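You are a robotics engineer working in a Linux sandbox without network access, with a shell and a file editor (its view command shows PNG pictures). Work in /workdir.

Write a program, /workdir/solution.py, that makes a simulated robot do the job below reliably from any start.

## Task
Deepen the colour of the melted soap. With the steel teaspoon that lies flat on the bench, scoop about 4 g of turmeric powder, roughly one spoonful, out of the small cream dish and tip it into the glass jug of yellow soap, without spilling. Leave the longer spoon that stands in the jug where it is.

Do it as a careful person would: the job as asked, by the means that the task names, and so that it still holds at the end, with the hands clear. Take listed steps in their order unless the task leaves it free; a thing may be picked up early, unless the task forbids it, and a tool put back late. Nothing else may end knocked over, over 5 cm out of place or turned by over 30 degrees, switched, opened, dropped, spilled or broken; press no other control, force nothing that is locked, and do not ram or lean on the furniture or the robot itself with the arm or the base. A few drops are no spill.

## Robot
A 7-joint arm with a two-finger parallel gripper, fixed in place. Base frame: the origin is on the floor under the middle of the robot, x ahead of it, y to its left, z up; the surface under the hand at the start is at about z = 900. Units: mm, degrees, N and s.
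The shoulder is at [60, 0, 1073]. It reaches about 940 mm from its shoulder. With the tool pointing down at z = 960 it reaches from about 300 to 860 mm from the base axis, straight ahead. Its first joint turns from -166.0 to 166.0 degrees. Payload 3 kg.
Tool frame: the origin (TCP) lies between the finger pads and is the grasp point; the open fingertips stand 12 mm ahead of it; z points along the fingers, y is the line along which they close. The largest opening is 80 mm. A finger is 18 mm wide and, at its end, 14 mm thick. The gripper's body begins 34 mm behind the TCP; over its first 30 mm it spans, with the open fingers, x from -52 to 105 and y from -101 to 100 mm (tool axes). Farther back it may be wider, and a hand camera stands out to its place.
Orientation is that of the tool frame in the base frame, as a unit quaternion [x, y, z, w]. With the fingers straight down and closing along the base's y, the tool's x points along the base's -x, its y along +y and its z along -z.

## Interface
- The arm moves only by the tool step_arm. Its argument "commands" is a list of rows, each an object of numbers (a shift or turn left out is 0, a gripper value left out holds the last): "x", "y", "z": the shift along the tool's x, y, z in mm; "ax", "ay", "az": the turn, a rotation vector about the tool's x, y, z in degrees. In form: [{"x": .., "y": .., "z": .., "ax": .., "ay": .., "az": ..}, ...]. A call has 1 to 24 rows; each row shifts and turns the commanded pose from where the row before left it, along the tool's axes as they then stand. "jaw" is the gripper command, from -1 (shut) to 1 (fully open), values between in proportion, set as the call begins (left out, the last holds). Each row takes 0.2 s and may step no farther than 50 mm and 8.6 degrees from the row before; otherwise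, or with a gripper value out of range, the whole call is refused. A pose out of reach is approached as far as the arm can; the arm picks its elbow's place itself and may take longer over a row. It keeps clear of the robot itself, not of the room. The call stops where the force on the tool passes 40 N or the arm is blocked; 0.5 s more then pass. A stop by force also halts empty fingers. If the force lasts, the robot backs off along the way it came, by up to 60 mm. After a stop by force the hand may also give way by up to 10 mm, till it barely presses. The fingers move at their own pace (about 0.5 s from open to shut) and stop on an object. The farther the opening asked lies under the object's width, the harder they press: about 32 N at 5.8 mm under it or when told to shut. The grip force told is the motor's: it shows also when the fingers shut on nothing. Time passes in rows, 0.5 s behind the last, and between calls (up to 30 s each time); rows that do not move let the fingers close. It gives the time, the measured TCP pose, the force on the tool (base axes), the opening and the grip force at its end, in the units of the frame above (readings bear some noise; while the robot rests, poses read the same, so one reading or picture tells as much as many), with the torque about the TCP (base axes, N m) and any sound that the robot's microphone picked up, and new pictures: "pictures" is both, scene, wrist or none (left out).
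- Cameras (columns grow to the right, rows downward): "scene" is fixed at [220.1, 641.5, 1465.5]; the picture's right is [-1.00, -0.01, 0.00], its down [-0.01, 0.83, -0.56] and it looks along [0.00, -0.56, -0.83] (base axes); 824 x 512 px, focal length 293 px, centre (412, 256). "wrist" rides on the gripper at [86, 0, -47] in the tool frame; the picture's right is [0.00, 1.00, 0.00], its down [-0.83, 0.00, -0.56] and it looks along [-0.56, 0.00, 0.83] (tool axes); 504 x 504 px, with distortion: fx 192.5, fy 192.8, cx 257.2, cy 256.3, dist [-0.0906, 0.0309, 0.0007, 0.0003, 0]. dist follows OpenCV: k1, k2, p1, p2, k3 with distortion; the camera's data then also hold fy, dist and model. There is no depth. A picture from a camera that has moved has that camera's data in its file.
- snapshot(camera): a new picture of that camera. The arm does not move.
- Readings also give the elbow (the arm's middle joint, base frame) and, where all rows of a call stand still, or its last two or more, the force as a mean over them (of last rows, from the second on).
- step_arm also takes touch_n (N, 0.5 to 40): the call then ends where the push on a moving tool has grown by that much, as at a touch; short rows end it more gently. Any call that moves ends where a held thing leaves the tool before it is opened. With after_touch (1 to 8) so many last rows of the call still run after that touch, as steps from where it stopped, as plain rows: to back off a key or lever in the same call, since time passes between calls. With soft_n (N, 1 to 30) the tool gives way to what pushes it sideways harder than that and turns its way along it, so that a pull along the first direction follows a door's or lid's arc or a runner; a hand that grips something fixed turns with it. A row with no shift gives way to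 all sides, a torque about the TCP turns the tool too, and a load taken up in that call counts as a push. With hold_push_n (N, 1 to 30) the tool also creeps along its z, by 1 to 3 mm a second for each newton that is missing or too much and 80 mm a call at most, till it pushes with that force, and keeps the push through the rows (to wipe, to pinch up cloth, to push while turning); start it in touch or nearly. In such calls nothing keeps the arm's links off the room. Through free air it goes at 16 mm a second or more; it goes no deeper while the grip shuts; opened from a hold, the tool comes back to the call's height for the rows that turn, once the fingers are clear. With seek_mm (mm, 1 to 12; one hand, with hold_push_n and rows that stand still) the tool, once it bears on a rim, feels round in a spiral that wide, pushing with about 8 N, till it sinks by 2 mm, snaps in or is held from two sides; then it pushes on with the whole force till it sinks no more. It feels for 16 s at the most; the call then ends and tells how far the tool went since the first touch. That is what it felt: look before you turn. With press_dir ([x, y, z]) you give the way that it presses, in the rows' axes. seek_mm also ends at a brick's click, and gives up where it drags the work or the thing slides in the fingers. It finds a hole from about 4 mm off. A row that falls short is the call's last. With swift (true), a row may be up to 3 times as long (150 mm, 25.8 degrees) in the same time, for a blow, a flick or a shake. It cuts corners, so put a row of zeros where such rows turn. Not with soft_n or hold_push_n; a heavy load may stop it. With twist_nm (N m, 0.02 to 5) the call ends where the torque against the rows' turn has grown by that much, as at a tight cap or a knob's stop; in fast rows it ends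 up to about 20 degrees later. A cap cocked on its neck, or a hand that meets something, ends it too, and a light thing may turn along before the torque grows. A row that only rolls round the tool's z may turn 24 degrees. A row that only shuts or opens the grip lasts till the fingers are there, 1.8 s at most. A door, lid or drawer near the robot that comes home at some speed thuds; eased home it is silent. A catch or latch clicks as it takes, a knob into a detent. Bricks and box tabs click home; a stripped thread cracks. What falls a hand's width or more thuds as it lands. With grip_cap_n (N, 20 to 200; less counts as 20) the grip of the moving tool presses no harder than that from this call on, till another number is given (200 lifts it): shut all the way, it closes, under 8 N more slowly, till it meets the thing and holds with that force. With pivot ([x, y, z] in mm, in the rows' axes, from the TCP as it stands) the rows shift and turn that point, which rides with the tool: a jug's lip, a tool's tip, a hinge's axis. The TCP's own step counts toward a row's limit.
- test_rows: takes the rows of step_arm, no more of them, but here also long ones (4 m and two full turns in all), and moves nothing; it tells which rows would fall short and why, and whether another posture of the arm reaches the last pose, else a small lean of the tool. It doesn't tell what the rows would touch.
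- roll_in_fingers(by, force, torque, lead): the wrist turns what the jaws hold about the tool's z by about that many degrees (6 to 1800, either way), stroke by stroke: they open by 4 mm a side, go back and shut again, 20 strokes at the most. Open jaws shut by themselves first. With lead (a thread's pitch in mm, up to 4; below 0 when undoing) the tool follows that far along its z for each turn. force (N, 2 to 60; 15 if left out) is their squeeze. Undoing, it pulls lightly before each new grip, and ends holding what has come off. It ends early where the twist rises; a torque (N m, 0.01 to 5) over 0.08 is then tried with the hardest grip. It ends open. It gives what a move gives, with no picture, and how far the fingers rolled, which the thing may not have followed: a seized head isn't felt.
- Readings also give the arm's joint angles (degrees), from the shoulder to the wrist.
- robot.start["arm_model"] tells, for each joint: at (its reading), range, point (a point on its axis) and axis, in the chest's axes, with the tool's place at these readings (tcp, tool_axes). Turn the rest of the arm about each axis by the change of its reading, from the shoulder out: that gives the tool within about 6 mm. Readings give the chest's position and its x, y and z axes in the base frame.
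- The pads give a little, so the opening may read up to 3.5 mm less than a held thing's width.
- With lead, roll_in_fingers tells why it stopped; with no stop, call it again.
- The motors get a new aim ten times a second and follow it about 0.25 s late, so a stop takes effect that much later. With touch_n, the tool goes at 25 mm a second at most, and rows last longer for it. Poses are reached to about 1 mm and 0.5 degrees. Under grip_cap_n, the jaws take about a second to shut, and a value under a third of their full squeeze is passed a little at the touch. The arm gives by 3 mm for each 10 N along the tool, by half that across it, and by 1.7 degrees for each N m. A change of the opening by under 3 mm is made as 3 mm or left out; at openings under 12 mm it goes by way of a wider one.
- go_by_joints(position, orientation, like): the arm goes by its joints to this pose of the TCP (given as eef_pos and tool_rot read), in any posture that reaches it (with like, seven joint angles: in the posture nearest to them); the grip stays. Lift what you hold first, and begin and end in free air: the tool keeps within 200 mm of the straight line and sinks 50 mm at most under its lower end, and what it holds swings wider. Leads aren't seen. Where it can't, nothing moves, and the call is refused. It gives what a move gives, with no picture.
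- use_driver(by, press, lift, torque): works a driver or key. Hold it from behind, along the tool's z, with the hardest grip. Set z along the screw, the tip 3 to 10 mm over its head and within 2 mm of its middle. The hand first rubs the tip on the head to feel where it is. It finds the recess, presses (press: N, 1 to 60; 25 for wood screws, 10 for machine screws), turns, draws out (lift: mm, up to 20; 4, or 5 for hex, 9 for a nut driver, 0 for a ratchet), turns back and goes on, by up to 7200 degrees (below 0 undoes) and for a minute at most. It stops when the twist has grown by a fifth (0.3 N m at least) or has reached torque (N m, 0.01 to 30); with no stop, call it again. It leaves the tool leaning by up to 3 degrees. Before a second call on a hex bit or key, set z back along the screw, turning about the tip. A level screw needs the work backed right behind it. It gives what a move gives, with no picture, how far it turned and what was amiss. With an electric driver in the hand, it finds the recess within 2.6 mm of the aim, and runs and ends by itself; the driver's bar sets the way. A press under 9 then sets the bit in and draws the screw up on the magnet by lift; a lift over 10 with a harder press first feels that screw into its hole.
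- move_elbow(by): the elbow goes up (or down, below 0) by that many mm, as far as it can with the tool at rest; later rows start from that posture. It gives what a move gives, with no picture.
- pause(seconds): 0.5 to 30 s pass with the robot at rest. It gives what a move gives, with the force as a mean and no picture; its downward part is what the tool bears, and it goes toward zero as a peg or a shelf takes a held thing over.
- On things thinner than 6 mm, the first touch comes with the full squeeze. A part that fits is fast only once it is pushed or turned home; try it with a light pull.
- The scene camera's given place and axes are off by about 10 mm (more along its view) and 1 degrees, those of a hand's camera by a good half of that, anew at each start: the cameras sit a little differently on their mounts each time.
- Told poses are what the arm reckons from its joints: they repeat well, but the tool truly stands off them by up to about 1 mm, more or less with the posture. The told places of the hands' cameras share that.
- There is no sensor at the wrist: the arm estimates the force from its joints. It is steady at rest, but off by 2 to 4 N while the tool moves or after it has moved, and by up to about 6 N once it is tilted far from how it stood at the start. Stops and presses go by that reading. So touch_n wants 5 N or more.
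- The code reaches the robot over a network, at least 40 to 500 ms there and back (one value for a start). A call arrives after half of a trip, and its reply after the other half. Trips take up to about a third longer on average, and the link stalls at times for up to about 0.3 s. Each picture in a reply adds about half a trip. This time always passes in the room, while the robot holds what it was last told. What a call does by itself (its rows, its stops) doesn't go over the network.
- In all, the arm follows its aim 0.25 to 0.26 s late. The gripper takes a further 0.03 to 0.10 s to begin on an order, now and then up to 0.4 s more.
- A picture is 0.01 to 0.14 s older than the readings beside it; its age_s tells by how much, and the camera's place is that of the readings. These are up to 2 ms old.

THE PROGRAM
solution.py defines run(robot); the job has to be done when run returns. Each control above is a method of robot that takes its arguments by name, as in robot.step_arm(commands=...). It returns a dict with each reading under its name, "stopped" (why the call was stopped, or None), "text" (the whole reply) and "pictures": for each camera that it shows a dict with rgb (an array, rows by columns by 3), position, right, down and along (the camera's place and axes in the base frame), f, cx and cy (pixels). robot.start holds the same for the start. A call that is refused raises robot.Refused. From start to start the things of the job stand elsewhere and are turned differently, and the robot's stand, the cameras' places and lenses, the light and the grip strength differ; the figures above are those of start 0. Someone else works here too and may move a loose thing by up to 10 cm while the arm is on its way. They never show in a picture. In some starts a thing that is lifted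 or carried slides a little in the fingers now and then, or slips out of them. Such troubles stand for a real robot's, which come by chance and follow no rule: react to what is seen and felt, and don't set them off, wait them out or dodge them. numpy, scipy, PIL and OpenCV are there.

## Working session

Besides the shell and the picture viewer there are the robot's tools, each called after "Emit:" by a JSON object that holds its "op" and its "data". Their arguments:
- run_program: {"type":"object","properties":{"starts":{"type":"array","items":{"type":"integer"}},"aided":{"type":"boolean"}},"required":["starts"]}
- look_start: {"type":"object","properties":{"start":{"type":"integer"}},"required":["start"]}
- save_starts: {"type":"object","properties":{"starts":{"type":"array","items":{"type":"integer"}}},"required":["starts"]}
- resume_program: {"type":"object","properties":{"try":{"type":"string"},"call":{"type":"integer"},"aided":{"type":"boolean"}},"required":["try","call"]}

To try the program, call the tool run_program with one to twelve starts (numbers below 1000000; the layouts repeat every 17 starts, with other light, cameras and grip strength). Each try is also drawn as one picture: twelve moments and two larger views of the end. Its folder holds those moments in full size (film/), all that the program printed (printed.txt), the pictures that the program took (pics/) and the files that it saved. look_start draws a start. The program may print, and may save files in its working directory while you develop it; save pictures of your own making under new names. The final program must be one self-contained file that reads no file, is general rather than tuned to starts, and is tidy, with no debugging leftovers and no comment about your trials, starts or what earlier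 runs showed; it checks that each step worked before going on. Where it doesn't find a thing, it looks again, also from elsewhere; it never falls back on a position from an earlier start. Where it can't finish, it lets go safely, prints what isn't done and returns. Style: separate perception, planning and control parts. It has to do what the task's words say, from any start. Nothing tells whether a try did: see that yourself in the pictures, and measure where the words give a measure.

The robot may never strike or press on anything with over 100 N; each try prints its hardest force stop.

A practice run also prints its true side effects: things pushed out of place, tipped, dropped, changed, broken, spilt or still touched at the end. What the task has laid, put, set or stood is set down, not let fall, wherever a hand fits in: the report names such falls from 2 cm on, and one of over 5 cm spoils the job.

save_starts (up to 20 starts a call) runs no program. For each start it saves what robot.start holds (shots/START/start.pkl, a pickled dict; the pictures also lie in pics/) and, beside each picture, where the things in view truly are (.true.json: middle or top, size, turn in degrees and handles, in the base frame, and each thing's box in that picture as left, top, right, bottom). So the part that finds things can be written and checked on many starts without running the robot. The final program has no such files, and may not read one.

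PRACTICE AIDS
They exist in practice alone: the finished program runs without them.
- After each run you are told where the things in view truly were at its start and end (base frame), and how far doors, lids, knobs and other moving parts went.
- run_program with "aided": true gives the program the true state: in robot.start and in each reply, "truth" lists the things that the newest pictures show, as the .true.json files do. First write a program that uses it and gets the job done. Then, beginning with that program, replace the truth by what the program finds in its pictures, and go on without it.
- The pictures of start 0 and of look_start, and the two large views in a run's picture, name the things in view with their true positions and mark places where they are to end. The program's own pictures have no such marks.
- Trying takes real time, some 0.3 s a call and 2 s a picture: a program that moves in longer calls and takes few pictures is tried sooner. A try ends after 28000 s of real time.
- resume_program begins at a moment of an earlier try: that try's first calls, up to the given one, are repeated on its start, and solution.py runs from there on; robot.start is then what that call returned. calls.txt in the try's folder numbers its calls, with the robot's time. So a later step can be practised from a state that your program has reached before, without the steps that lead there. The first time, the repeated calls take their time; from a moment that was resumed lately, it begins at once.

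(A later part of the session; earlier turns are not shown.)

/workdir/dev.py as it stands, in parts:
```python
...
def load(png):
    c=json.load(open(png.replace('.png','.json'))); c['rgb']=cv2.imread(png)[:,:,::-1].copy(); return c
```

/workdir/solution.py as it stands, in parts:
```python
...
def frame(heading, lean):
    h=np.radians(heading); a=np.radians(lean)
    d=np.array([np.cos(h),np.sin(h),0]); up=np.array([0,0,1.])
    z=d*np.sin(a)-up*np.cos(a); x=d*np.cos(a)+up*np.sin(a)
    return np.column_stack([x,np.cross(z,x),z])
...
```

View /workdir/v/a.png

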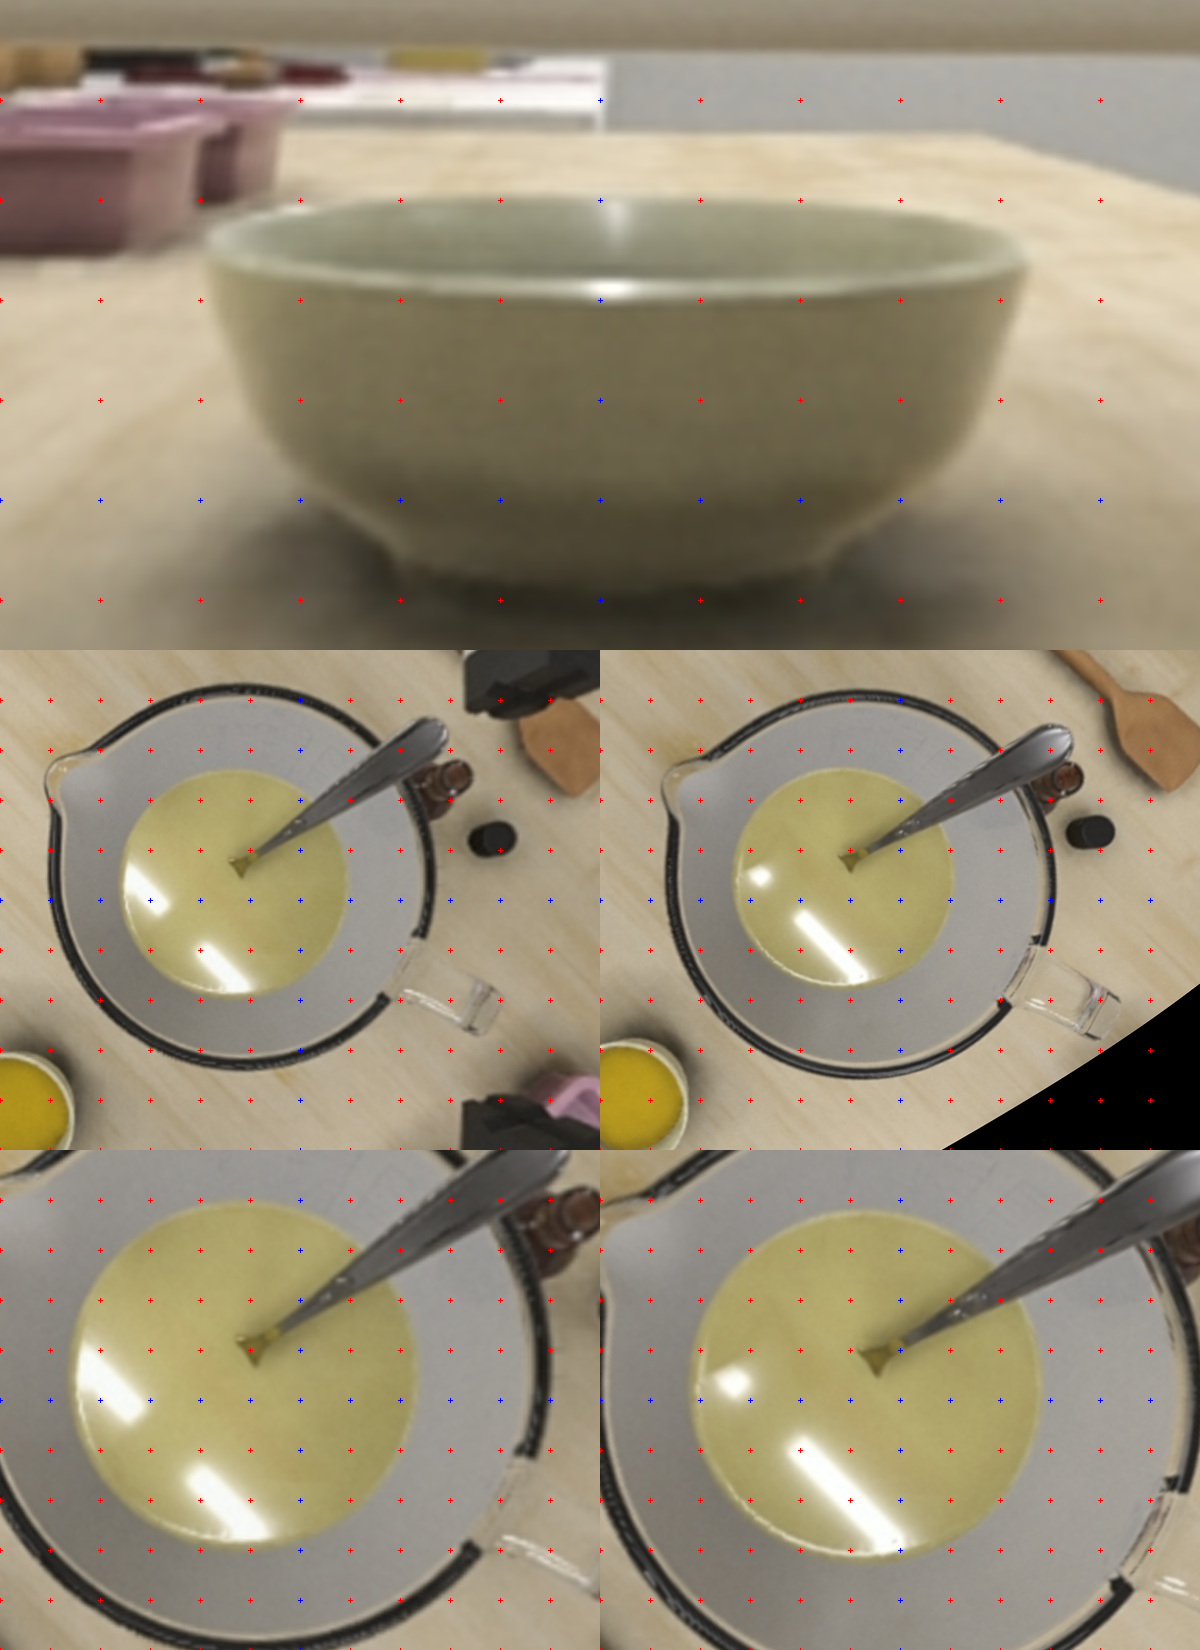

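```bash
cd /workdir; mkdir -p parts; cat > parts/a_head.py <<'E'
"""Scoop a spoonful of turmeric from the small dish into the jug of soap.

Units are mm and degrees, poses are 4 x 4 matrices in the robot's base frame.
"""
from dataclasses import dataclass

import cv2
import numpy as np
from scipy import ndimage
from scipy.interpolate import PchipInterpolator
from scipy.optimize import least_squares
from scipy.spatial.transform import Rotation

BENCH_Z = 900.0
SHOULDER = np.array([60.0, 0.0, 1073.0])


class GiveUp(Exception):
    """The job cannot be carried on."""


class Dropped(Exception):
    """The teaspoon is no longer between the fingers."""


# ---------------------------------------------------------------- geometry

def pose(position=(0, 0, 0), rotation=np.eye(3)):
    matrix = np.eye(4)
    matrix[:3, :3], matrix[:3, 3] = rotation, position
    return matrix


def turn(heading=0.0, pitch=0.0, roll=0.0):
    """Rotation of a frame whose x points along heading and dips by pitch."""
    return Rotation.from_euler("ZYX", [heading, pitch, roll], degrees=True).as_matrix()


def hand_turn(heading, lean=0.0, roll=0.0):
    """Fingers down, camera towards heading, the hand leaning back from it."""
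    return turn(heading, 0, roll) @ turn(0, -lean, 180)


def raised(matrix, height):
    return pose((0, 0, height)) @ matrix


def transform(matrix, points):
    return np.asarray(points) @ matrix[:3, :3].T + matrix[:3, 3]


def rotation_vector(rotation):
    return Rotation.from_matrix(rotation).as_rotvec(degrees=True)


def angle_between(a, b):
    return np.linalg.norm(rotation_vector(a[:3, :3].T @ b[:3, :3]))


def distance(a, b):
    return np.linalg.norm(a[:3, 3] - b[:3, 3])


def wrap(angle):
    return (angle + 180.0) % 360.0 - 180.0


def direction(heading):
    return np.array([np.cos(np.radians(heading)), np.sin(np.radians(heading))])


def bearing(vector):
    return np.degrees(np.arctan2(vector[1], vector[0]))


def azimuth(point):
    """Direction in which a point lies as seen from the shoulder."""
    return bearing(np.asarray(point)[:2] - SHOULDER[:2])


def heading_of(matrix):
    """Heading of the x axis, read off the y axis so that it holds at any pitch."""
    side = bearing(matrix[:3, 1])
    upright = np.cross(matrix[:3, 0], np.append(direction(side), 0))[2] > 0
    return wrap(side - 90 if upright else side + 90)


def on_bench(xy, height=0.0):
    return np.array([xy[0], xy[1], BENCH_Z + height])

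E
cat > exp_scoop.py <<'E'
import pickle, builtins
_log=open('log.txt','w')
def print(*a): builtins.print(*a,file=_log,flush=True)
np.set_printoptions(precision=2,suppress=True,linewidth=200)
inv=np.linalg.inv
def truth(r,name):
    l=[t for t in r['truth'] if t['name']==name]
    return l[0] if l else None
def blend(a,b,s):
    return pose(a[:3,3]+(b[:3,3]-a[:3,3])*s, a[:3,:3]@Rotation.from_rotvec(s*rotation_vector(a[:3,:3].T@b[:3,:3]),degrees=True).as_matrix())
def hh(T): return bearing(T[:3,1])+90
def sweep(a,b):
    pa,pb=a[:3,3]-SHOULDER,b[:3,3]-SHOULDER
    fa,fb=azimuth(a[:3,3]),azimuth(b[:3,3])
    ra,rb=[(hh(T)-f-45)%360+45 for T,f in ((a,fa),(b,fb))]
    ta,tb=[pose(rotation=turn(-hh(T))@T[:3,:3]) for T in (a,b)]
    out=[]
    for s in np.linspace(0,1,41)[1:]:
        f=fa+(fb-fa)*s; r=np.hypot(*pa[:2])*(1-s)+np.hypot(*pb[:2])*s
        out.append(pose(SHOULDER+np.append(r*direction(f),pa[2]+(pb[2]-pa[2])*s), turn(f+ra+(rb-ra)*s)@blend(ta,tb,s)[:3,:3]))
    return out
class Arm:
    def __init__(s,robot):
        s.robot=robot; s.last=robot.start; s.n=0; s.aim=s.T
    @property
    def T(s): return pose(s.last['eef_pos'],Rotation.from_quat(s.last['tool_rot']).as_matrix())
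    def follow(s,Ts,step=45,deg=8,ease=True,**kw):
        if isinstance(Ts,np.ndarray): Ts=[Ts]
        P=[s.aim]+list(Ts)
        c=np.cumsum([0]+[max(distance(a,b)/step,angle_between(a,b)/deg,1e-6) for a,b in zip(P,P[1:])])
        n=int(np.ceil(c[-1]+(2 if ease else 0)))
        v=np.ones(n)
        if ease: v=np.minimum(1,np.minimum(np.arange(1,n+1),np.arange(n,0,-1))/3)
        t=np.cumsum(v)/v.sum()*c[-1]
        pts=[]
        for x in t:
            k=min(np.searchsorted(c,x,'right')-1,len(P)-2); pts.append(blend(P[k],P[k+1],(x-c[k])/(c[k+1]-c[k])))
        s.rows(pts,**kw)
    def rows(s,pts,**kw):
        for k in range(0,len(pts),24):
            cur=s.aim; rows=[]
            for T in pts[k:k+24]:
                D=inv(cur)@T; a=rotation_vector(D[:3,:3]); cur=T
                rows.append(dict(x=D[0,3],y=D[1,3],z=D[2,3],ax=a[0],ay=a[1],az=a[2]))
            s.last=s.robot.step_arm(commands=rows,**kw); s.aim=cur
            if s.last['stopped'] or distance(s.aim,s.T)>4 or angle_between(s.aim,s.T)>3:
                print('SHORT',s.last['text']); s.aim=s.T; break
        print('goto',pts[-1][:3,3],'err',s.T[:3,3]-pts[-1][:3,3],round(angle_between(s.T,pts[-1]),2),s.last['stopped'],s.last['joint angles'],s.last['t'],s.last['force'],s.last['opening'])
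    def settle(s): s.aim[:3,3]+=.6*(s.T[:3,3]-s.aim[:3,3])
    def go(s,T,**kw): s.follow(sweep(s.aim,T),**kw); s.settle()
    def jaw(s,j,**kw): s.last=s.robot.step_arm(commands=[{}],jaw=j,**kw); print('jaw',s.last['opening'],s.last['finger_force'],s.last['t'])
    def snap(s,tag='',cam='wrist'):
        r=s.robot.snapshot(camera=cam)
        pickle.dump((s.last,r),open(f'snap{s.n:02d}_{tag}.pkl','wb')); s.n+=1
        for n in ('teaspoon','small dish'):
            t=truth(r,n)
            if t: print('   ',tag,n,t['centre'],t['yaw'],t['tilt'])
        return r
def look(target,heading,height,lean=20,roll=0):
    R=hand_turn(heading,lean,roll); along=R@[-.563,0,.826]
    cam=np.asarray(target)+along*height/along[2]
    return pose(cam-R@[86,0,-46.5],R)
def run(robot):
    A=Arm(robot)
    T={t['name']:t for t in robot.start['truth']}
    sp=T['teaspoon']
    jug=on_bench(np.array(T['glass measuring jug']['centre'][:2])+20.5*direction(T['glass measuring jug']['yaw']))
    dish=on_bench(T['small dish']['centre'])
    if SURVEY:
        for f in (80,45,10):
            A.go(pose(SHOULDER+np.append(540*direction(f),130),hand_turn(f+180,15))); A.snap('survey')
        A.go(look(jug,azimuth(jug)+215,290,15)); A.snap('jug')
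        A.go(look(dish,azimuth(dish)+270,230,25)); A.snap('dish')
        c=on_bench(sp['centre'])
        A.go(look(c,sp['yaw'],220,20)); sp=truth(A.snap('spoon'),'teaspoon'); c=on_bench(sp['centre'])
        for roll in (-28,28):
            A.go(look(c,sp['yaw'],150,20,roll)); A.snap('spoonside')
    LEAN,X=12,-22; a=np.radians(LEAN)
    G=pose([X-7*np.sin(a),0,12*np.cos(a)+9*np.sin(a)+1.3],hand_turn(0,LEAN))
    first=not SURVEY
    for i in range(6):
        S0=pose(on_bench(sp['centre']),turn(sp['yaw']))
        if first: A.go(raised(S0@G,150),jaw=-0.4); first=False
        A.follow(raised(S0@G,30),jaw=-.4); A.settle()
        s2=truth(A.snap('hover'),'teaspoon') or truth(A.snap('x','scene'),'teaspoon')
        if s2['centre']!=sp['centre']: sp=s2; continue
        A.follow(S0@G,step=6); A.jaw(-1)
        A.follow(raised(S0@G,70),step=25)
        if A.last['opening']>4: break
        sp=truth(A.snap('lost'),'teaspoon')
    TIP=np.array([70,0,10.])
    def at(F,x,z,pitch): return F@pose([x,0,z],turn(0,pitch))@pose(-TIP)@G
    H=azimuth(dish)-80
    D=pose(dish,turn(H))
    A.go(at(D,15,80,0)); d=truth(A.snap('overdish'),'small dish'); dish=on_bench(d['centre']); D=pose(dish,turn(H))
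    key=int(abs(robot.start['pictures']['scene']['position'][0]*10+robot.start['pictures']['scene']['position'][2]*10))
    name,ST=choose(robot,key)
    print('STROKE',name)
    A.follow([at(D,-10,55,ST[0][2]*.7),at(D,*ST[0])],step=15); A.settle()
    K=np.array(ST,float); u=np.r_[0,np.cumsum(np.hypot(np.hypot(*np.diff(K[:,:2],axis=0).T),np.diff(K[:,2])*.7))]
    f=PchipInterpolator(u,K)
    A.rows([at(D,*f(x)) for x in np.linspace(0,u[-1],25)[1:]])
    A.snap('loaded')
    after(A,at,D)
    A.follow(at(D,22,75,-4),step=15); A.snap('lifted')
    sc=np.array([-328,314.]) if T['glass measuring jug']['yaw']>140 else np.array([-11,454.])
    sc=on_bench(np.array(T['glass measuring jug']['centre'][:2])+sc,18)
    J=pose(sc,turn(azimuth(sc)-100))
    A.go(at(J,15,57,-4),step=30,deg=6); A.snap('carried')
    A.follow([at(J,5,18,35),at(J,0,22,70),at(J,0,22,70)],step=10,deg=6); A.snap('tipped')
    A.follow([at(J,0,60,30),at(J,-60,110,-10)]); A.snap('scale')
E
cat > cfg.py <<'E'
SURVEY=True
STROKES={'deep':[(-20,36,56),(-16,22,55),(-8,11,49),(2,8.5,40),(13,9,29),(23,13,19),(28,21,11),(28,32,3),(25,45,-4)]}
def choose(robot,key): return 'deep',STROKES['deep']
def after(A,at,D): pass
E
cat > clear.py <<'E'
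import numpy as np,sys
from scipy.interpolate import PchipInterpolator
exec(open('cfg.py').read())
inner=np.array([(0,4),(15,4.3),(22,5.5),(27.5,9),(31,13),(33.5,18),(35,24),(37.5,32),(40.5,32)])
prof=np.concatenate([np.linspace(a,b,30) for a,b in zip(inner,inner[1:])])
xs=np.array([-70,-50,-35,-20,0,15,22,27,33,40,49,58,65,70]); zb=np.array([0,.5,3,6.5,10.5,12.5,12.5,10.5,5.5,1.5,0,1.3,4.5,9.5])
pts=[(x,0,np.interp(x,xs,zb)) for x in range(-30,71)]
for x in range(27,71):
    w=np.interp(x,[27,32,38,46,55,62,67,70],[3,9.5,13,14.5,13,10,6,2]); zr=np.interp(x,[27,70],[13,10]); b=np.interp(x,xs,zb)
    for s in (.4,.7,.9,1): pts.append((x,w*s,b+(zr-b)*s**2.3))
pts=np.array(pts)-[70,0,10]
for n,ST in STROKES.items():
    K=np.array(ST,float); u=np.r_[0,np.cumsum(np.hypot(np.hypot(*np.diff(K[:,:2],axis=0).T),np.diff(K[:,2])*.7))]
    f=PchipInterpolator(u,K); out=[]
    for x,z,p in f(np.linspace(0,u[-1],25)):
        c,s=np.cos(np.radians(p)),np.sin(np.radians(p))
        X=x+pts[:,0]*c+pts[:,2]*s; Z=z-pts[:,0]*s+pts[:,2]*c; r=np.hypot(X,pts[:,1])
        d=np.hypot(r[:,None]-prof[:,0],Z[:,None]-prof[:,1]).min(1)*np.where((r<40.5)&(Z<np.interp(r,*inner.T)),-1,1)
        out.append(f'{d.min():.1f}@{pts[d.argmin(),0]+70:.0f}')
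    print(n,' '.join(out))
E
python3 clear.py; cat parts/a_head.py cfg.py exp_scoop.py > solution.py
```

```text
deep 9.6@60 6.3@58 4.3@54 2.5@51 1.5@47 1.1@42 1.4@40 2.7@40 4.5@39 3.6@65 3.2@65 2.9@65 2.6@65 2.5@65 3.2@65 3.6@7 2.6@5 2.6@4 2.7@3 3.0@3 3.6@1 4.5@1 5.8@1 7.3@2 9.3@3
```

Emit:
{"op": "run_program", "data": {"starts": [1,9,12,16], "aided": true}}

```text
start 1: the program ran to its end; ended at 51 s after 34 calls; force stops 1, the hardest at 82 N; side effects: spilled 4 ml or g; teaspoon is still touched; something was spilt; picture: runs/010_start1/film.png
truly, at the start (base frame, mm): teaspoon middle [307.0, 288.0, 907.0], turned 31.0 degrees; small dish middle [358.0, 542.0, 916.0], turned -161.0 degrees; glass measuring jug middle [558.0, 390.0, 954.0], turned 152.0 degrees; kitchen scale tare button middle [208.0, 604.0, 919.0], slid to -0.0 (shut 0.0, open 2.0)
truly, at the end (base frame, mm): teaspoon middle [136.0, 747.0, 1009.0], turned -24.0 degrees; small dish middle [358.0, 542.0, 916.0], turned -161.0 degrees; glass measuring jug middle [558.0, 390.0, 954.0], turned 152.0 degrees; microwave start button middle [86.0, 864.0, 946.0], slid to -0.0 (shut 0.0, open 2.0); kitchen scale middle [230.0, 704.0, 909.0], turned -45.0 degrees; microwave stop button middle [55.0, 895.0, 946.0], slid to -0.0 (shut 0.0, open 2.0); kitchen scale tare button middle [208.0, 604.0, 919.0], slid to -0.0 (shut 0.0, open 2.0); soap base tub middle [353.0, 884.0, 925.0], turned -45.0 degrees; microwave door middle [-80.0, 1053.0, 1041.0], turned to 0.0 degrees (shut 0.0, open 100.0)
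truly, parts that move: kitchen scale tare button slides from 0 (shut) to 2 (open) mm: -0 at the start, -0 to -0 on the way, -0 at the end; microwave time dial turns from 0 (shut) to 330 (open) degrees: 0 at the start, 0 to 0 on the way, 0 at the end; microwave start button slides from 0 (shut) to 2 (open) mm: -0 at the start, -0 to -0 on the way, -0 at the end; spray button slides from 0 (shut) to 6 (open) mm: -0 at the start, -0 to -0 on the way, -0 at the end; microwave door turns from 0 (shut) to 100 (open) degrees: 0 at the start, 0 to 0 on the way, 0 at the end; microwave stop button slides from 0 (shut) to 2 (open) mm: -0 at the start, -0 to -0 on the way, -0 at the end

start 9: the program ran to its end; ended at 53 s after 34 calls; force stops 0; side effects: spilled 4 ml or g; teaspoon is still touched; something was spilt; picture: runs/010_start9/film.png
truly, at the start (base frame, mm): teaspoon middle [57.0, 576.0, 907.0], turned -132.0 degrees; small dish middle [406.0, 329.0, 916.0], turned -85.0 degrees; glass measuring jug middle [558.0, 461.0, 954.0], turned 152.0 degrees; kitchen scale tare button middle [208.0, 675.0, 919.0], slid to -0.0 (shut 0.0, open 2.0)
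truly, at the end (base frame, mm): teaspoon middle [175.0, 796.0, 1010.0], turned -23.0 degrees; small dish middle [406.0, 329.0, 916.0], turned -85.0 degrees; glass measuring jug middle [558.0, 461.0, 954.0], turned 152.0 degrees; kitchen scale middle [230.0, 774.0, 909.0], turned -45.0 degrees; microwave time dial middle [64.0, 943.0, 1046.0], turned to 0.0 degrees (shut 0.0, open 330.0); microwave start button middle [86.0, 934.0, 946.0], slid to -0.0 (shut 0.0, open 2.0); kitchen scale tare button middle [208.0, 675.0, 919.0], slid to -0.0 (shut 0.0, open 2.0); microwave stop button middle [55.0, 965.0, 946.0], slid to -0.0 (shut 0.0, open 2.0); microwave door middle [-80.0, 1124.0, 1041.0], turned to 0.0 degrees (shut 0.0, open 100.0)
truly, parts that move: kitchen scale tare button slides from 0 (shut) to 2 (open) mm: -0 at the start, -0 to -0 on the way, -0 at the end; microwave time dial turns from 0 (shut) to 330 (open) degrees: 0 at the start, 0 to 0 on the way, 0 at the end; spray button slides from 0 (shut) to 6 (open) mm: -0 at the start, -0 to -0 on the way, -0 at the end; microwave start button slides from 0 (shut) to 2 (open) mm: -0 at the start, -0 to -0 on the way, -0 at the end; microwave door turns from 0 (shut) to 100 (open) degrees: 0 at the start, 0 to 0 on the way, 0 at the end; microwave stop button slides from 0 (shut) to 2 (open) mm: -0 at the start, -0 to -0 on the way, -0 at the end

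start 12: the program ran to its end; ended at 57 s after 36 calls; force stops 1, the hardest at 88 N; side effects: spilled 5 ml or g; teaspoon is still touched; something was spilt; picture: runs/010_start12/film.png
truly, at the start (base frame, mm): teaspoon middle [234.0, 264.0, 907.0], turned -24.0 degrees; small dish middle [251.0, 402.0, 916.0], turned -90.0 degrees; glass measuring jug middle [558.0, 390.0, 954.0], turned 152.0 degrees; soap mould middle [693.0, 163.0, 914.0], turned -45.0 degrees; soap mould middle [781.0, 75.0, 914.0], turned -45.0 degrees; soap mould middle [764.0, 234.0, 914.0], turned -45.0 degrees; soap mould middle [852.0, 145.0, 914.0], turned -45.0 degrees
truly, at the end (base frame, mm): teaspoon middle [137.0, 744.0, 1009.0], turned -24.0 degrees; small dish middle [251.0, 402.0, 916.0], turned -90.0 degrees; glass measuring jug middle [558.0, 390.0, 954.0], turned 152.0 degrees; microwave start button middle [86.0, 864.0, 946.0], slid to -0.0 (shut 0.0, open 2.0); kitchen scale middle [230.0, 704.0, 909.0], turned -45.0 degrees; microwave stop button middle [55.0, 895.0, 946.0], slid to -0.0 (shut 0.0, open 2.0); kitchen scale tare button middle [208.0, 604.0, 919.0], slid to -0.0 (shut 0.0, open 2.0); soap base tub middle [353.0, 884.0, 925.0], turned -45.0 degrees; microwave door middle [-80.0, 1053.0, 1041.0], turned to 0.0 degrees (shut 0.0, open 100.0)
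truly, parts that move: kitchen scale tare button slides from 0 (shut) to 2 (open) mm: -0 at the start, -0 to -0 on the way, -0 at the end; microwave time dial turns from 0 (shut) to 330 (open) degrees: 0 at the start, 0 to 0 on the way, 0 at the end; microwave start button slides from 0 (shut) to 2 (open) mm: -0 at the start, -0 to -0 on the way, -0 at the end; spray button slides from 0 (shut) to 6 (open) mm: -0 at the start, -0 to -0 on the way, -0 at the end; microwave door turns from 0 (shut) to 100 (open) degrees: 0 at the start, 0 to 0 on the way, 0 at the end; microwave stop button slides from 0 (shut) to 2 (open) mm: -0 at the start, -0 to -0 on the way, -0 at the end

start 16: the program ran to its end; ended at 49 s after 34 calls; force stops 0; side effects: spilled 5 ml or g; teaspoon is still touched; something was spilt; picture: runs/010_start16/film.png
truly, at the start (base frame, mm): teaspoon middle [127.0, 680.0, 907.0], turned -167.0 degrees; small dish middle [369.0, 376.0, 916.0], turned 54.0 degrees; glass measuring jug middle [593.0, 496.0, 954.0], turned 151.0 degrees; kitchen scale tare button middle [243.0, 710.0, 919.0], slid to -0.0 (shut 0.0, open 2.0); kitchen scale middle [265.0, 810.0, 909.0], turned -45.0 degrees
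truly, at the end (base frame, mm): teaspoon middle [253.0, 759.0, 968.0], turned -25.0 degrees; small dish middle [369.0, 376.0, 916.0], turned 54.0 degrees; glass measuring jug middle [593.0, 496.0, 954.0], turned 151.0 degrees; kitchen scale tare button middle [243.0, 710.0, 919.0], slid to -0.0 (shut 0.0, open 2.0); kitchen scale middle [265.0, 810.0, 909.0], turned -45.0 degrees; cube of soap base middle [400.0, 979.0, 916.0], turned -42.0 degrees; soap base tub middle [389.0, 990.0, 925.0], turned -45.0 degrees; cube of soap base middle [378.0, 1002.0, 916.0], turned -38.0 degrees; cube of soap base middle [355.0, 1024.0, 916.0], turned -37.0 degrees; cube of soap base middle [423.0, 1001.0, 916.0], turned -38.0 degrees; melting jug middle [552.0, 877.0, 972.0], turned -15.0 degrees; stirring spoon middle [602.0, 531.0, 965.0], turned -147.0 degrees
truly, parts that move: kitchen scale tare button slides from 0 (shut) to 2 (open) mm: -0 at the start, -0 to -0 on the way, -0 at the end; spray button slides from 0 (shut) to 6 (open) mm: -0 at the start, -0 to -0 on the way, -0 at the end; microwave time dial turns from 0 (shut) to 330 (open) degrees: 0 at the start, 0 to 0 on the way, 0 at the end; microwave start button slides from 0 (shut) to 2 (open) mm: -0 at the start, -0 to -0 on the way, -0 at the end; microwave stop button slides from 0 (shut) to 2 (open) mm: -0 at the start, -0 to -0 on the way, -0 at the end
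```

```bash
cd /workdir; cat > shots.py <<'E'
import sys,glob,pickle,cv2,numpy as np
out,tags=sys.argv[1],sys.argv[2].split(',')
rows=[]
for d in sys.argv[3:]:
    row=[]
    for t in tags:
        f=sorted(glob.glob(f'{d}/snap*_{t}.pkl'))
        if f:
            im=pickle.load(open(f[-1],'rb'))[1]['pictures']['wrist']['rgb'][:,:,::-1]
            im=cv2.resize(im[20:380,70:430],(250,250),interpolation=cv2.INTER_AREA) if t=='scale' else im[30:280,133:383].copy()
        else: im=np.zeros((250,250,3),np.uint8)
        cv2.putText(im,d.split('/')[-1]+' '+t,(2,12),0,.4,(0,0,255),1); row.append(im)
    rows.append(np.hstack(row))
if len(tags)<=3 and len(rows)>3:
    if len(rows)%2: rows.append(rows[0]*0)
    rows=[np.hstack(rows[i:i+2]) for i in range(0,len(rows),2)]
cv2.imwrite(out,np.vstack(rows))
E
grep -c SHORT runs/010*/log.txt; python3 shots.py v/a.png overdish,loaded,lifted,carried,tipped,scale runs/010*
```

```text
runs/010_start1/log.txt:1
runs/010_start12/log.txt:2
runs/010_start16/log.txt:4
runs/010_start9/log.txt:2
```

View /workdir/v/a.png

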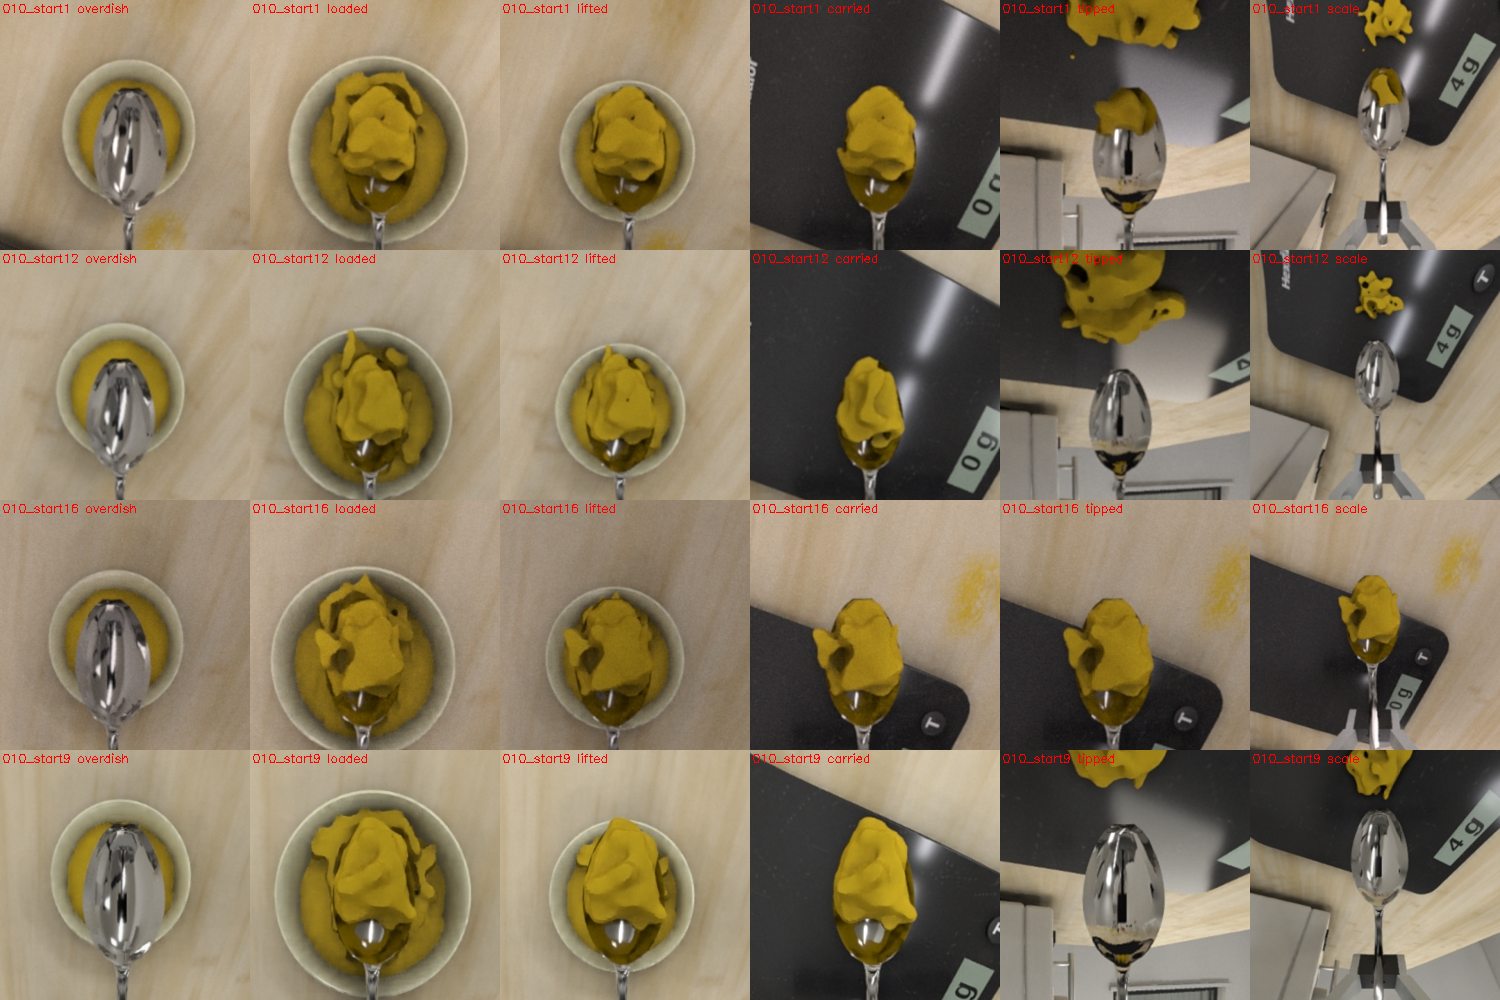

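```bash
cd /workdir; for s in 1 9 12 16; do echo == $s; grep -v "^   " runs/010_start$s/log.txt | grep -v -E "^(tool_rot|ft_|finger_f|elbow|chest|opening|joints allow|force|joint ang|eef)" | grep -B1 -A2 SHORT | cut -c1-230; done;  grep -v "^   " runs/010_start9/log.txt | grep goto | cut -c1-200
```

```text
== 1
goto [ 204.93  714.94 1029.5 ] err [ 0.37  0.26 -0.3 ] 0.41 None [76.2, 37.4, -14.0, 80.9, 68.2, 80.1, -116.2] 47.6 [0.7, -0.9, -2.0] 6.2
SHORT t: 50.5
stops so far: 1, the hardest at 82 N
stopped in row 12: the force on the tool passed its limit at 82 N (the readings are from after the stop); the commanded pose is now the measured one
== 9
goto [348.43 371.51 973.38] err [-0.43 -0.51  0.12] 0.23 None [69.7, -4.6, -13.2, 139.6, -23.4, 48.1, -70.8] 42.7 [2.5, 0.5, -2.1] 6.5
SHORT t: 47.1
out of reach, approached as far as the arm can: row 17 (row 17: the arm is stretched; short by 16.0 mm and 0.0 degrees)
goto [157.34 804.91 973.38] err [ 30.06 -32.61  -1.98] 1.43 None [84.9, 68.0, -0.9, 24.8, -14.4, 92.3, -71.6] 47.1 [2.2, -1.1, -0.3] 6.5
goto [ 204.71  785.41 1029.5 ] err [ 0.39 -0.01  0.1 ] 0.45 None [54.0, 57.1, 28.0, 53.5, 36.2, 74.2, -98.8] 50.8 [0.7, -1.2, -0.4] 6.5
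SHORT t: 52.8
out of reach, approached as far as the arm can: row 6 (row 6: the arm is stretched; short by 4.0 mm and 3.0 degrees)
goto [  88.62  833.19 1016.61] err [ 72.58 -31.19  12.69] 42.57 None [74.8, 66.0, 12.5, 23.2, 8.7, 86.9, -78.4] 52.8 [1.0, -2.3, -0.8] 6.5
== 12
goto [232.68 314.32 985.45] err [1.12 0.28 1.25] 0.22 None [40.5, -9.9, 29.4, 140.6, -14.3, 76.9, -85.7] 21.1 [-0.1, 1.2, -0.9] 80.0
SHORT t: 25.5
out of reach, approached as far as the arm can: row 8 (row 8: joint 4 at its end (1 is at the shoulder); short by 11.0 mm and 7.0 degrees)
goto [195.72 231.31 985.45] err [ 9.28 20.29  0.25] 13.2 None [114.5, -69.6, -47.6, 173.8, -70.9, 79.0, -37.5] 25.5 [-1.1, -0.5, -0.6] 80.0
--
goto [ 204.93  714.94 1029.5 ] err [-0.83  0.46 -0.4 ] 0.47 None [81.3, 38.9, -21.6, 80.0, 72.2, 83.6, -116.5] 53.7 [0.7, 1.5, 1.2] 6.4
SHORT t: 56.8
stops so far: 1, the hardest at 88 N
stopped in row 11: the force on the tool passed its limit at 88 N (the readings are from after the stop); the commanded pose is now the measured one
== 16
goto [158.34 640.61 985.45] err [-0.14 -0.41 -0.05] 0.34 None [62.3, 18.2, 14.8, 113.0, 41.1, 41.8, 28.2] 20.0 [-4.5, -1.3, 1.2] 79.9
SHORT t: 22.4
out of reach, approached as far as the arm can: row 8 (row 8: the arm is stretched; short by 10.0 mm and 5.0 degrees)
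goto [137.9  729.14 985.45] err [  5.   -20.34  -0.75] 12.16 None [78.0, 64.1, 4.7, 28.2, 8.8, 109.4, 72.0] 22.4 [0.7, 0.0, 0.2] 79.9
--
goto [306.66 411.15 973.38] err [-0.96 -0.25 -0.08] 0.23 None [60.0, -3.1, 3.3, 138.1, -21.7, 47.8, -72.3] 42.8 [1.8, -0.6, -1.5] 6.7
SHORT t: 47.0
out of reach, approached as far as the arm can: row 15 (row 15: the arm is stretched; short by 30.0 mm and 0.0 degrees)
goto [193.34 842.21 973.38] err [ 39.26 -76.41  -0.98] 0.54 None [80.2, 64.5, 3.3, 31.2, -18.2, 89.0, -72.4] 47.0 [0.5, -0.7, 0.7] 6.7
SHORT t: 48.0
out of reach, approached as far as the arm can: row 2 (row 2: the arm is stretched; short by 7.0 mm and 3.0 degrees)
goto [ 240.05  821.21 1029.5 ] err [ -8.45 -53.21 -55.8 ] 72.11 None [80.0, 66.5, 3.6, 27.2, -16.8, 90.3, -73.2] 48.0 [1.0, -0.1, -0.2] 6.7
SHORT t: 48.9
out of reach, approached as far as the arm can: row 1 (row 1: the arm is stretched; short by 6.0 mm and 1.0 degrees)
goto [ 125.55  872.68 1016.61] err [ 105.35 -103.58  -41.71] 8.64 None [80.5, 65.6, 1.1, 28.7, -13.9, 89.3, -73.7] 48.9 [1.0, -0.3, -0.6] 6.7
goto [ 153.77  531.8  1203.  ] err [ 0.03 -0.1  -0.5 ] 0.18 None [81.6, 6.8, -1.7, 88.2, 0.2, 100.1, 0.0] 3.2 [1.5, -1.2, -1.4] 80.1
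goto [ 441.84  381.84 1203.  ] err [ 0.66 -0.84 -0.3 ] 0.24 None [59.4, 6.9, -15.7, 88.4, 1.5, 99.9, -1.2] 6.1 [1.2, -1.1, -1.4] 80.1
goto [ 591.8    93.77 1203.  ] err [-0.8  -0.67  0.  ] 0.4 None [43.8, 8.1, -37.0, 88.4, 4.2, 100.2, -3.1] 8.9 [3.7, -2.4, -0.3] 80.1
goto [ 534.33  440.74 1122.83] err [0.57 0.46 0.07] 0.1 None [58.4, 27.2, -17.5, 72.7, -1.2, 93.2, -37.6] 11.8 [4.9, -0.8, -0.7] 80.1
goto [ 391.72  344.01 1051.51] err [-0.52  0.29 -0.31] 0.28 None [65.1, -7.9, -10.4, 131.2, -29.0, 65.0, -64.5] 14.4 [3.3, -1.7, -0.6] 80.1
goto [  62.97  582.63 1046.89] err [ 0.13  0.37 -0.79] 0.37 None [85.8, 16.8, -0.1, 97.9, 12.1, 81.6, 34.6] 17.8 [2.4, -1.6, 0.6] 80.1
goto [105.27 561.71 985.45] err [ 0.93  0.09 -0.15] 0.28 None [75.4, 12.3, 0.9, 117.4, 37.9, 62.8, 1.7] 19.9 [1.9, -3.7, 0.6] 80.1
goto [ 37.74 622.51 985.45] err [ 0.56 -0.41 -0.15] 0.5 None [96.3, 42.8, -4.6, 65.8, -1.5, 105.5, 49.5] 22.8 [3.9, -0.9, -1.1] 80.1
goto [ 72.69 593.43 944.91] err [-0.19  0.27 -0.01] 0.11 None [88.3, 20.9, -1.6, 107.9, 9.3, 61.0, 33.6] 24.7 [2.3, -0.9, 0.2] 24.0
goto [ 72.69 593.43 914.91] err [-0.39 -0.03 -0.41] 0.11 None [88.0, 23.4, -1.2, 109.0, 9.5, 57.4, 33.2] 26.9 [3.0, -0.1, 1.1] 24.0
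goto [ 72.69 593.43 984.91] err [-0.49  0.57 -0.01] 0.11 None [90.1, 18.0, -3.7, 105.8, 9.4, 66.0, 34.0] 29.5 [3.1, -0.9, 1.2] 6.5
goto [342.89 375.6  984.91] err [-0.99 -0.4   1.19] 0.28 None [67.4, -6.2, -10.9, 139.3, -17.8, 48.9, -74.8] 32.9 [2.5, -1.2, -1.2] 6.5
goto [ 351.14  369.51 1016.22] err [0.26 0.69 0.58] 0.16 None [65.2, -1.7, -27.8, 132.0, 44.0, 70.9, -129.0] 35.4 [0.6, -2.5, -1.0] 6.5
goto [350.84 369.73 943.38] err [ 0.56  0.27 -0.58] 0.23 None [69.7, -0.9, -14.0, 140.7, -24.3, 43.4, -69.7] 40.8 [4.1, 0.2, -2.7] 6.5
goto [348.43 371.51 973.38] err [-0.43 -0.51  0.12] 0.23 None [69.7, -4.6, -13.2, 139.6, -23.4, 48.1, -70.8] 42.7 [2.5, 0.5, -2.1] 6.5
goto [157.34 804.91 973.38] err [ 30.06 -32.61  -1.98] 1.43 None [84.9, 68.0, -0.9, 24.8, -14.4, 92.3, -71.6] 47.1 [2.2, -1.1, -0.3] 6.5
goto [ 204.71  785.41 1029.5 ] err [ 0.39 -0.01  0.1 ] 0.45 None [54.0, 57.1, 28.0, 53.5, 36.2, 74.2, -98.8] 50.8 [0.7, -1.2, -0.4] 6.5
goto [  88.62  833.19 1016.61] err [ 72.58 -31.19  12.69] 42.57 None [74.8, 66.0, 12.5, 23.2, 8.7, 86.9, -78.4] 52.8 [1.0, -2.3, -0.8] 6.5
```

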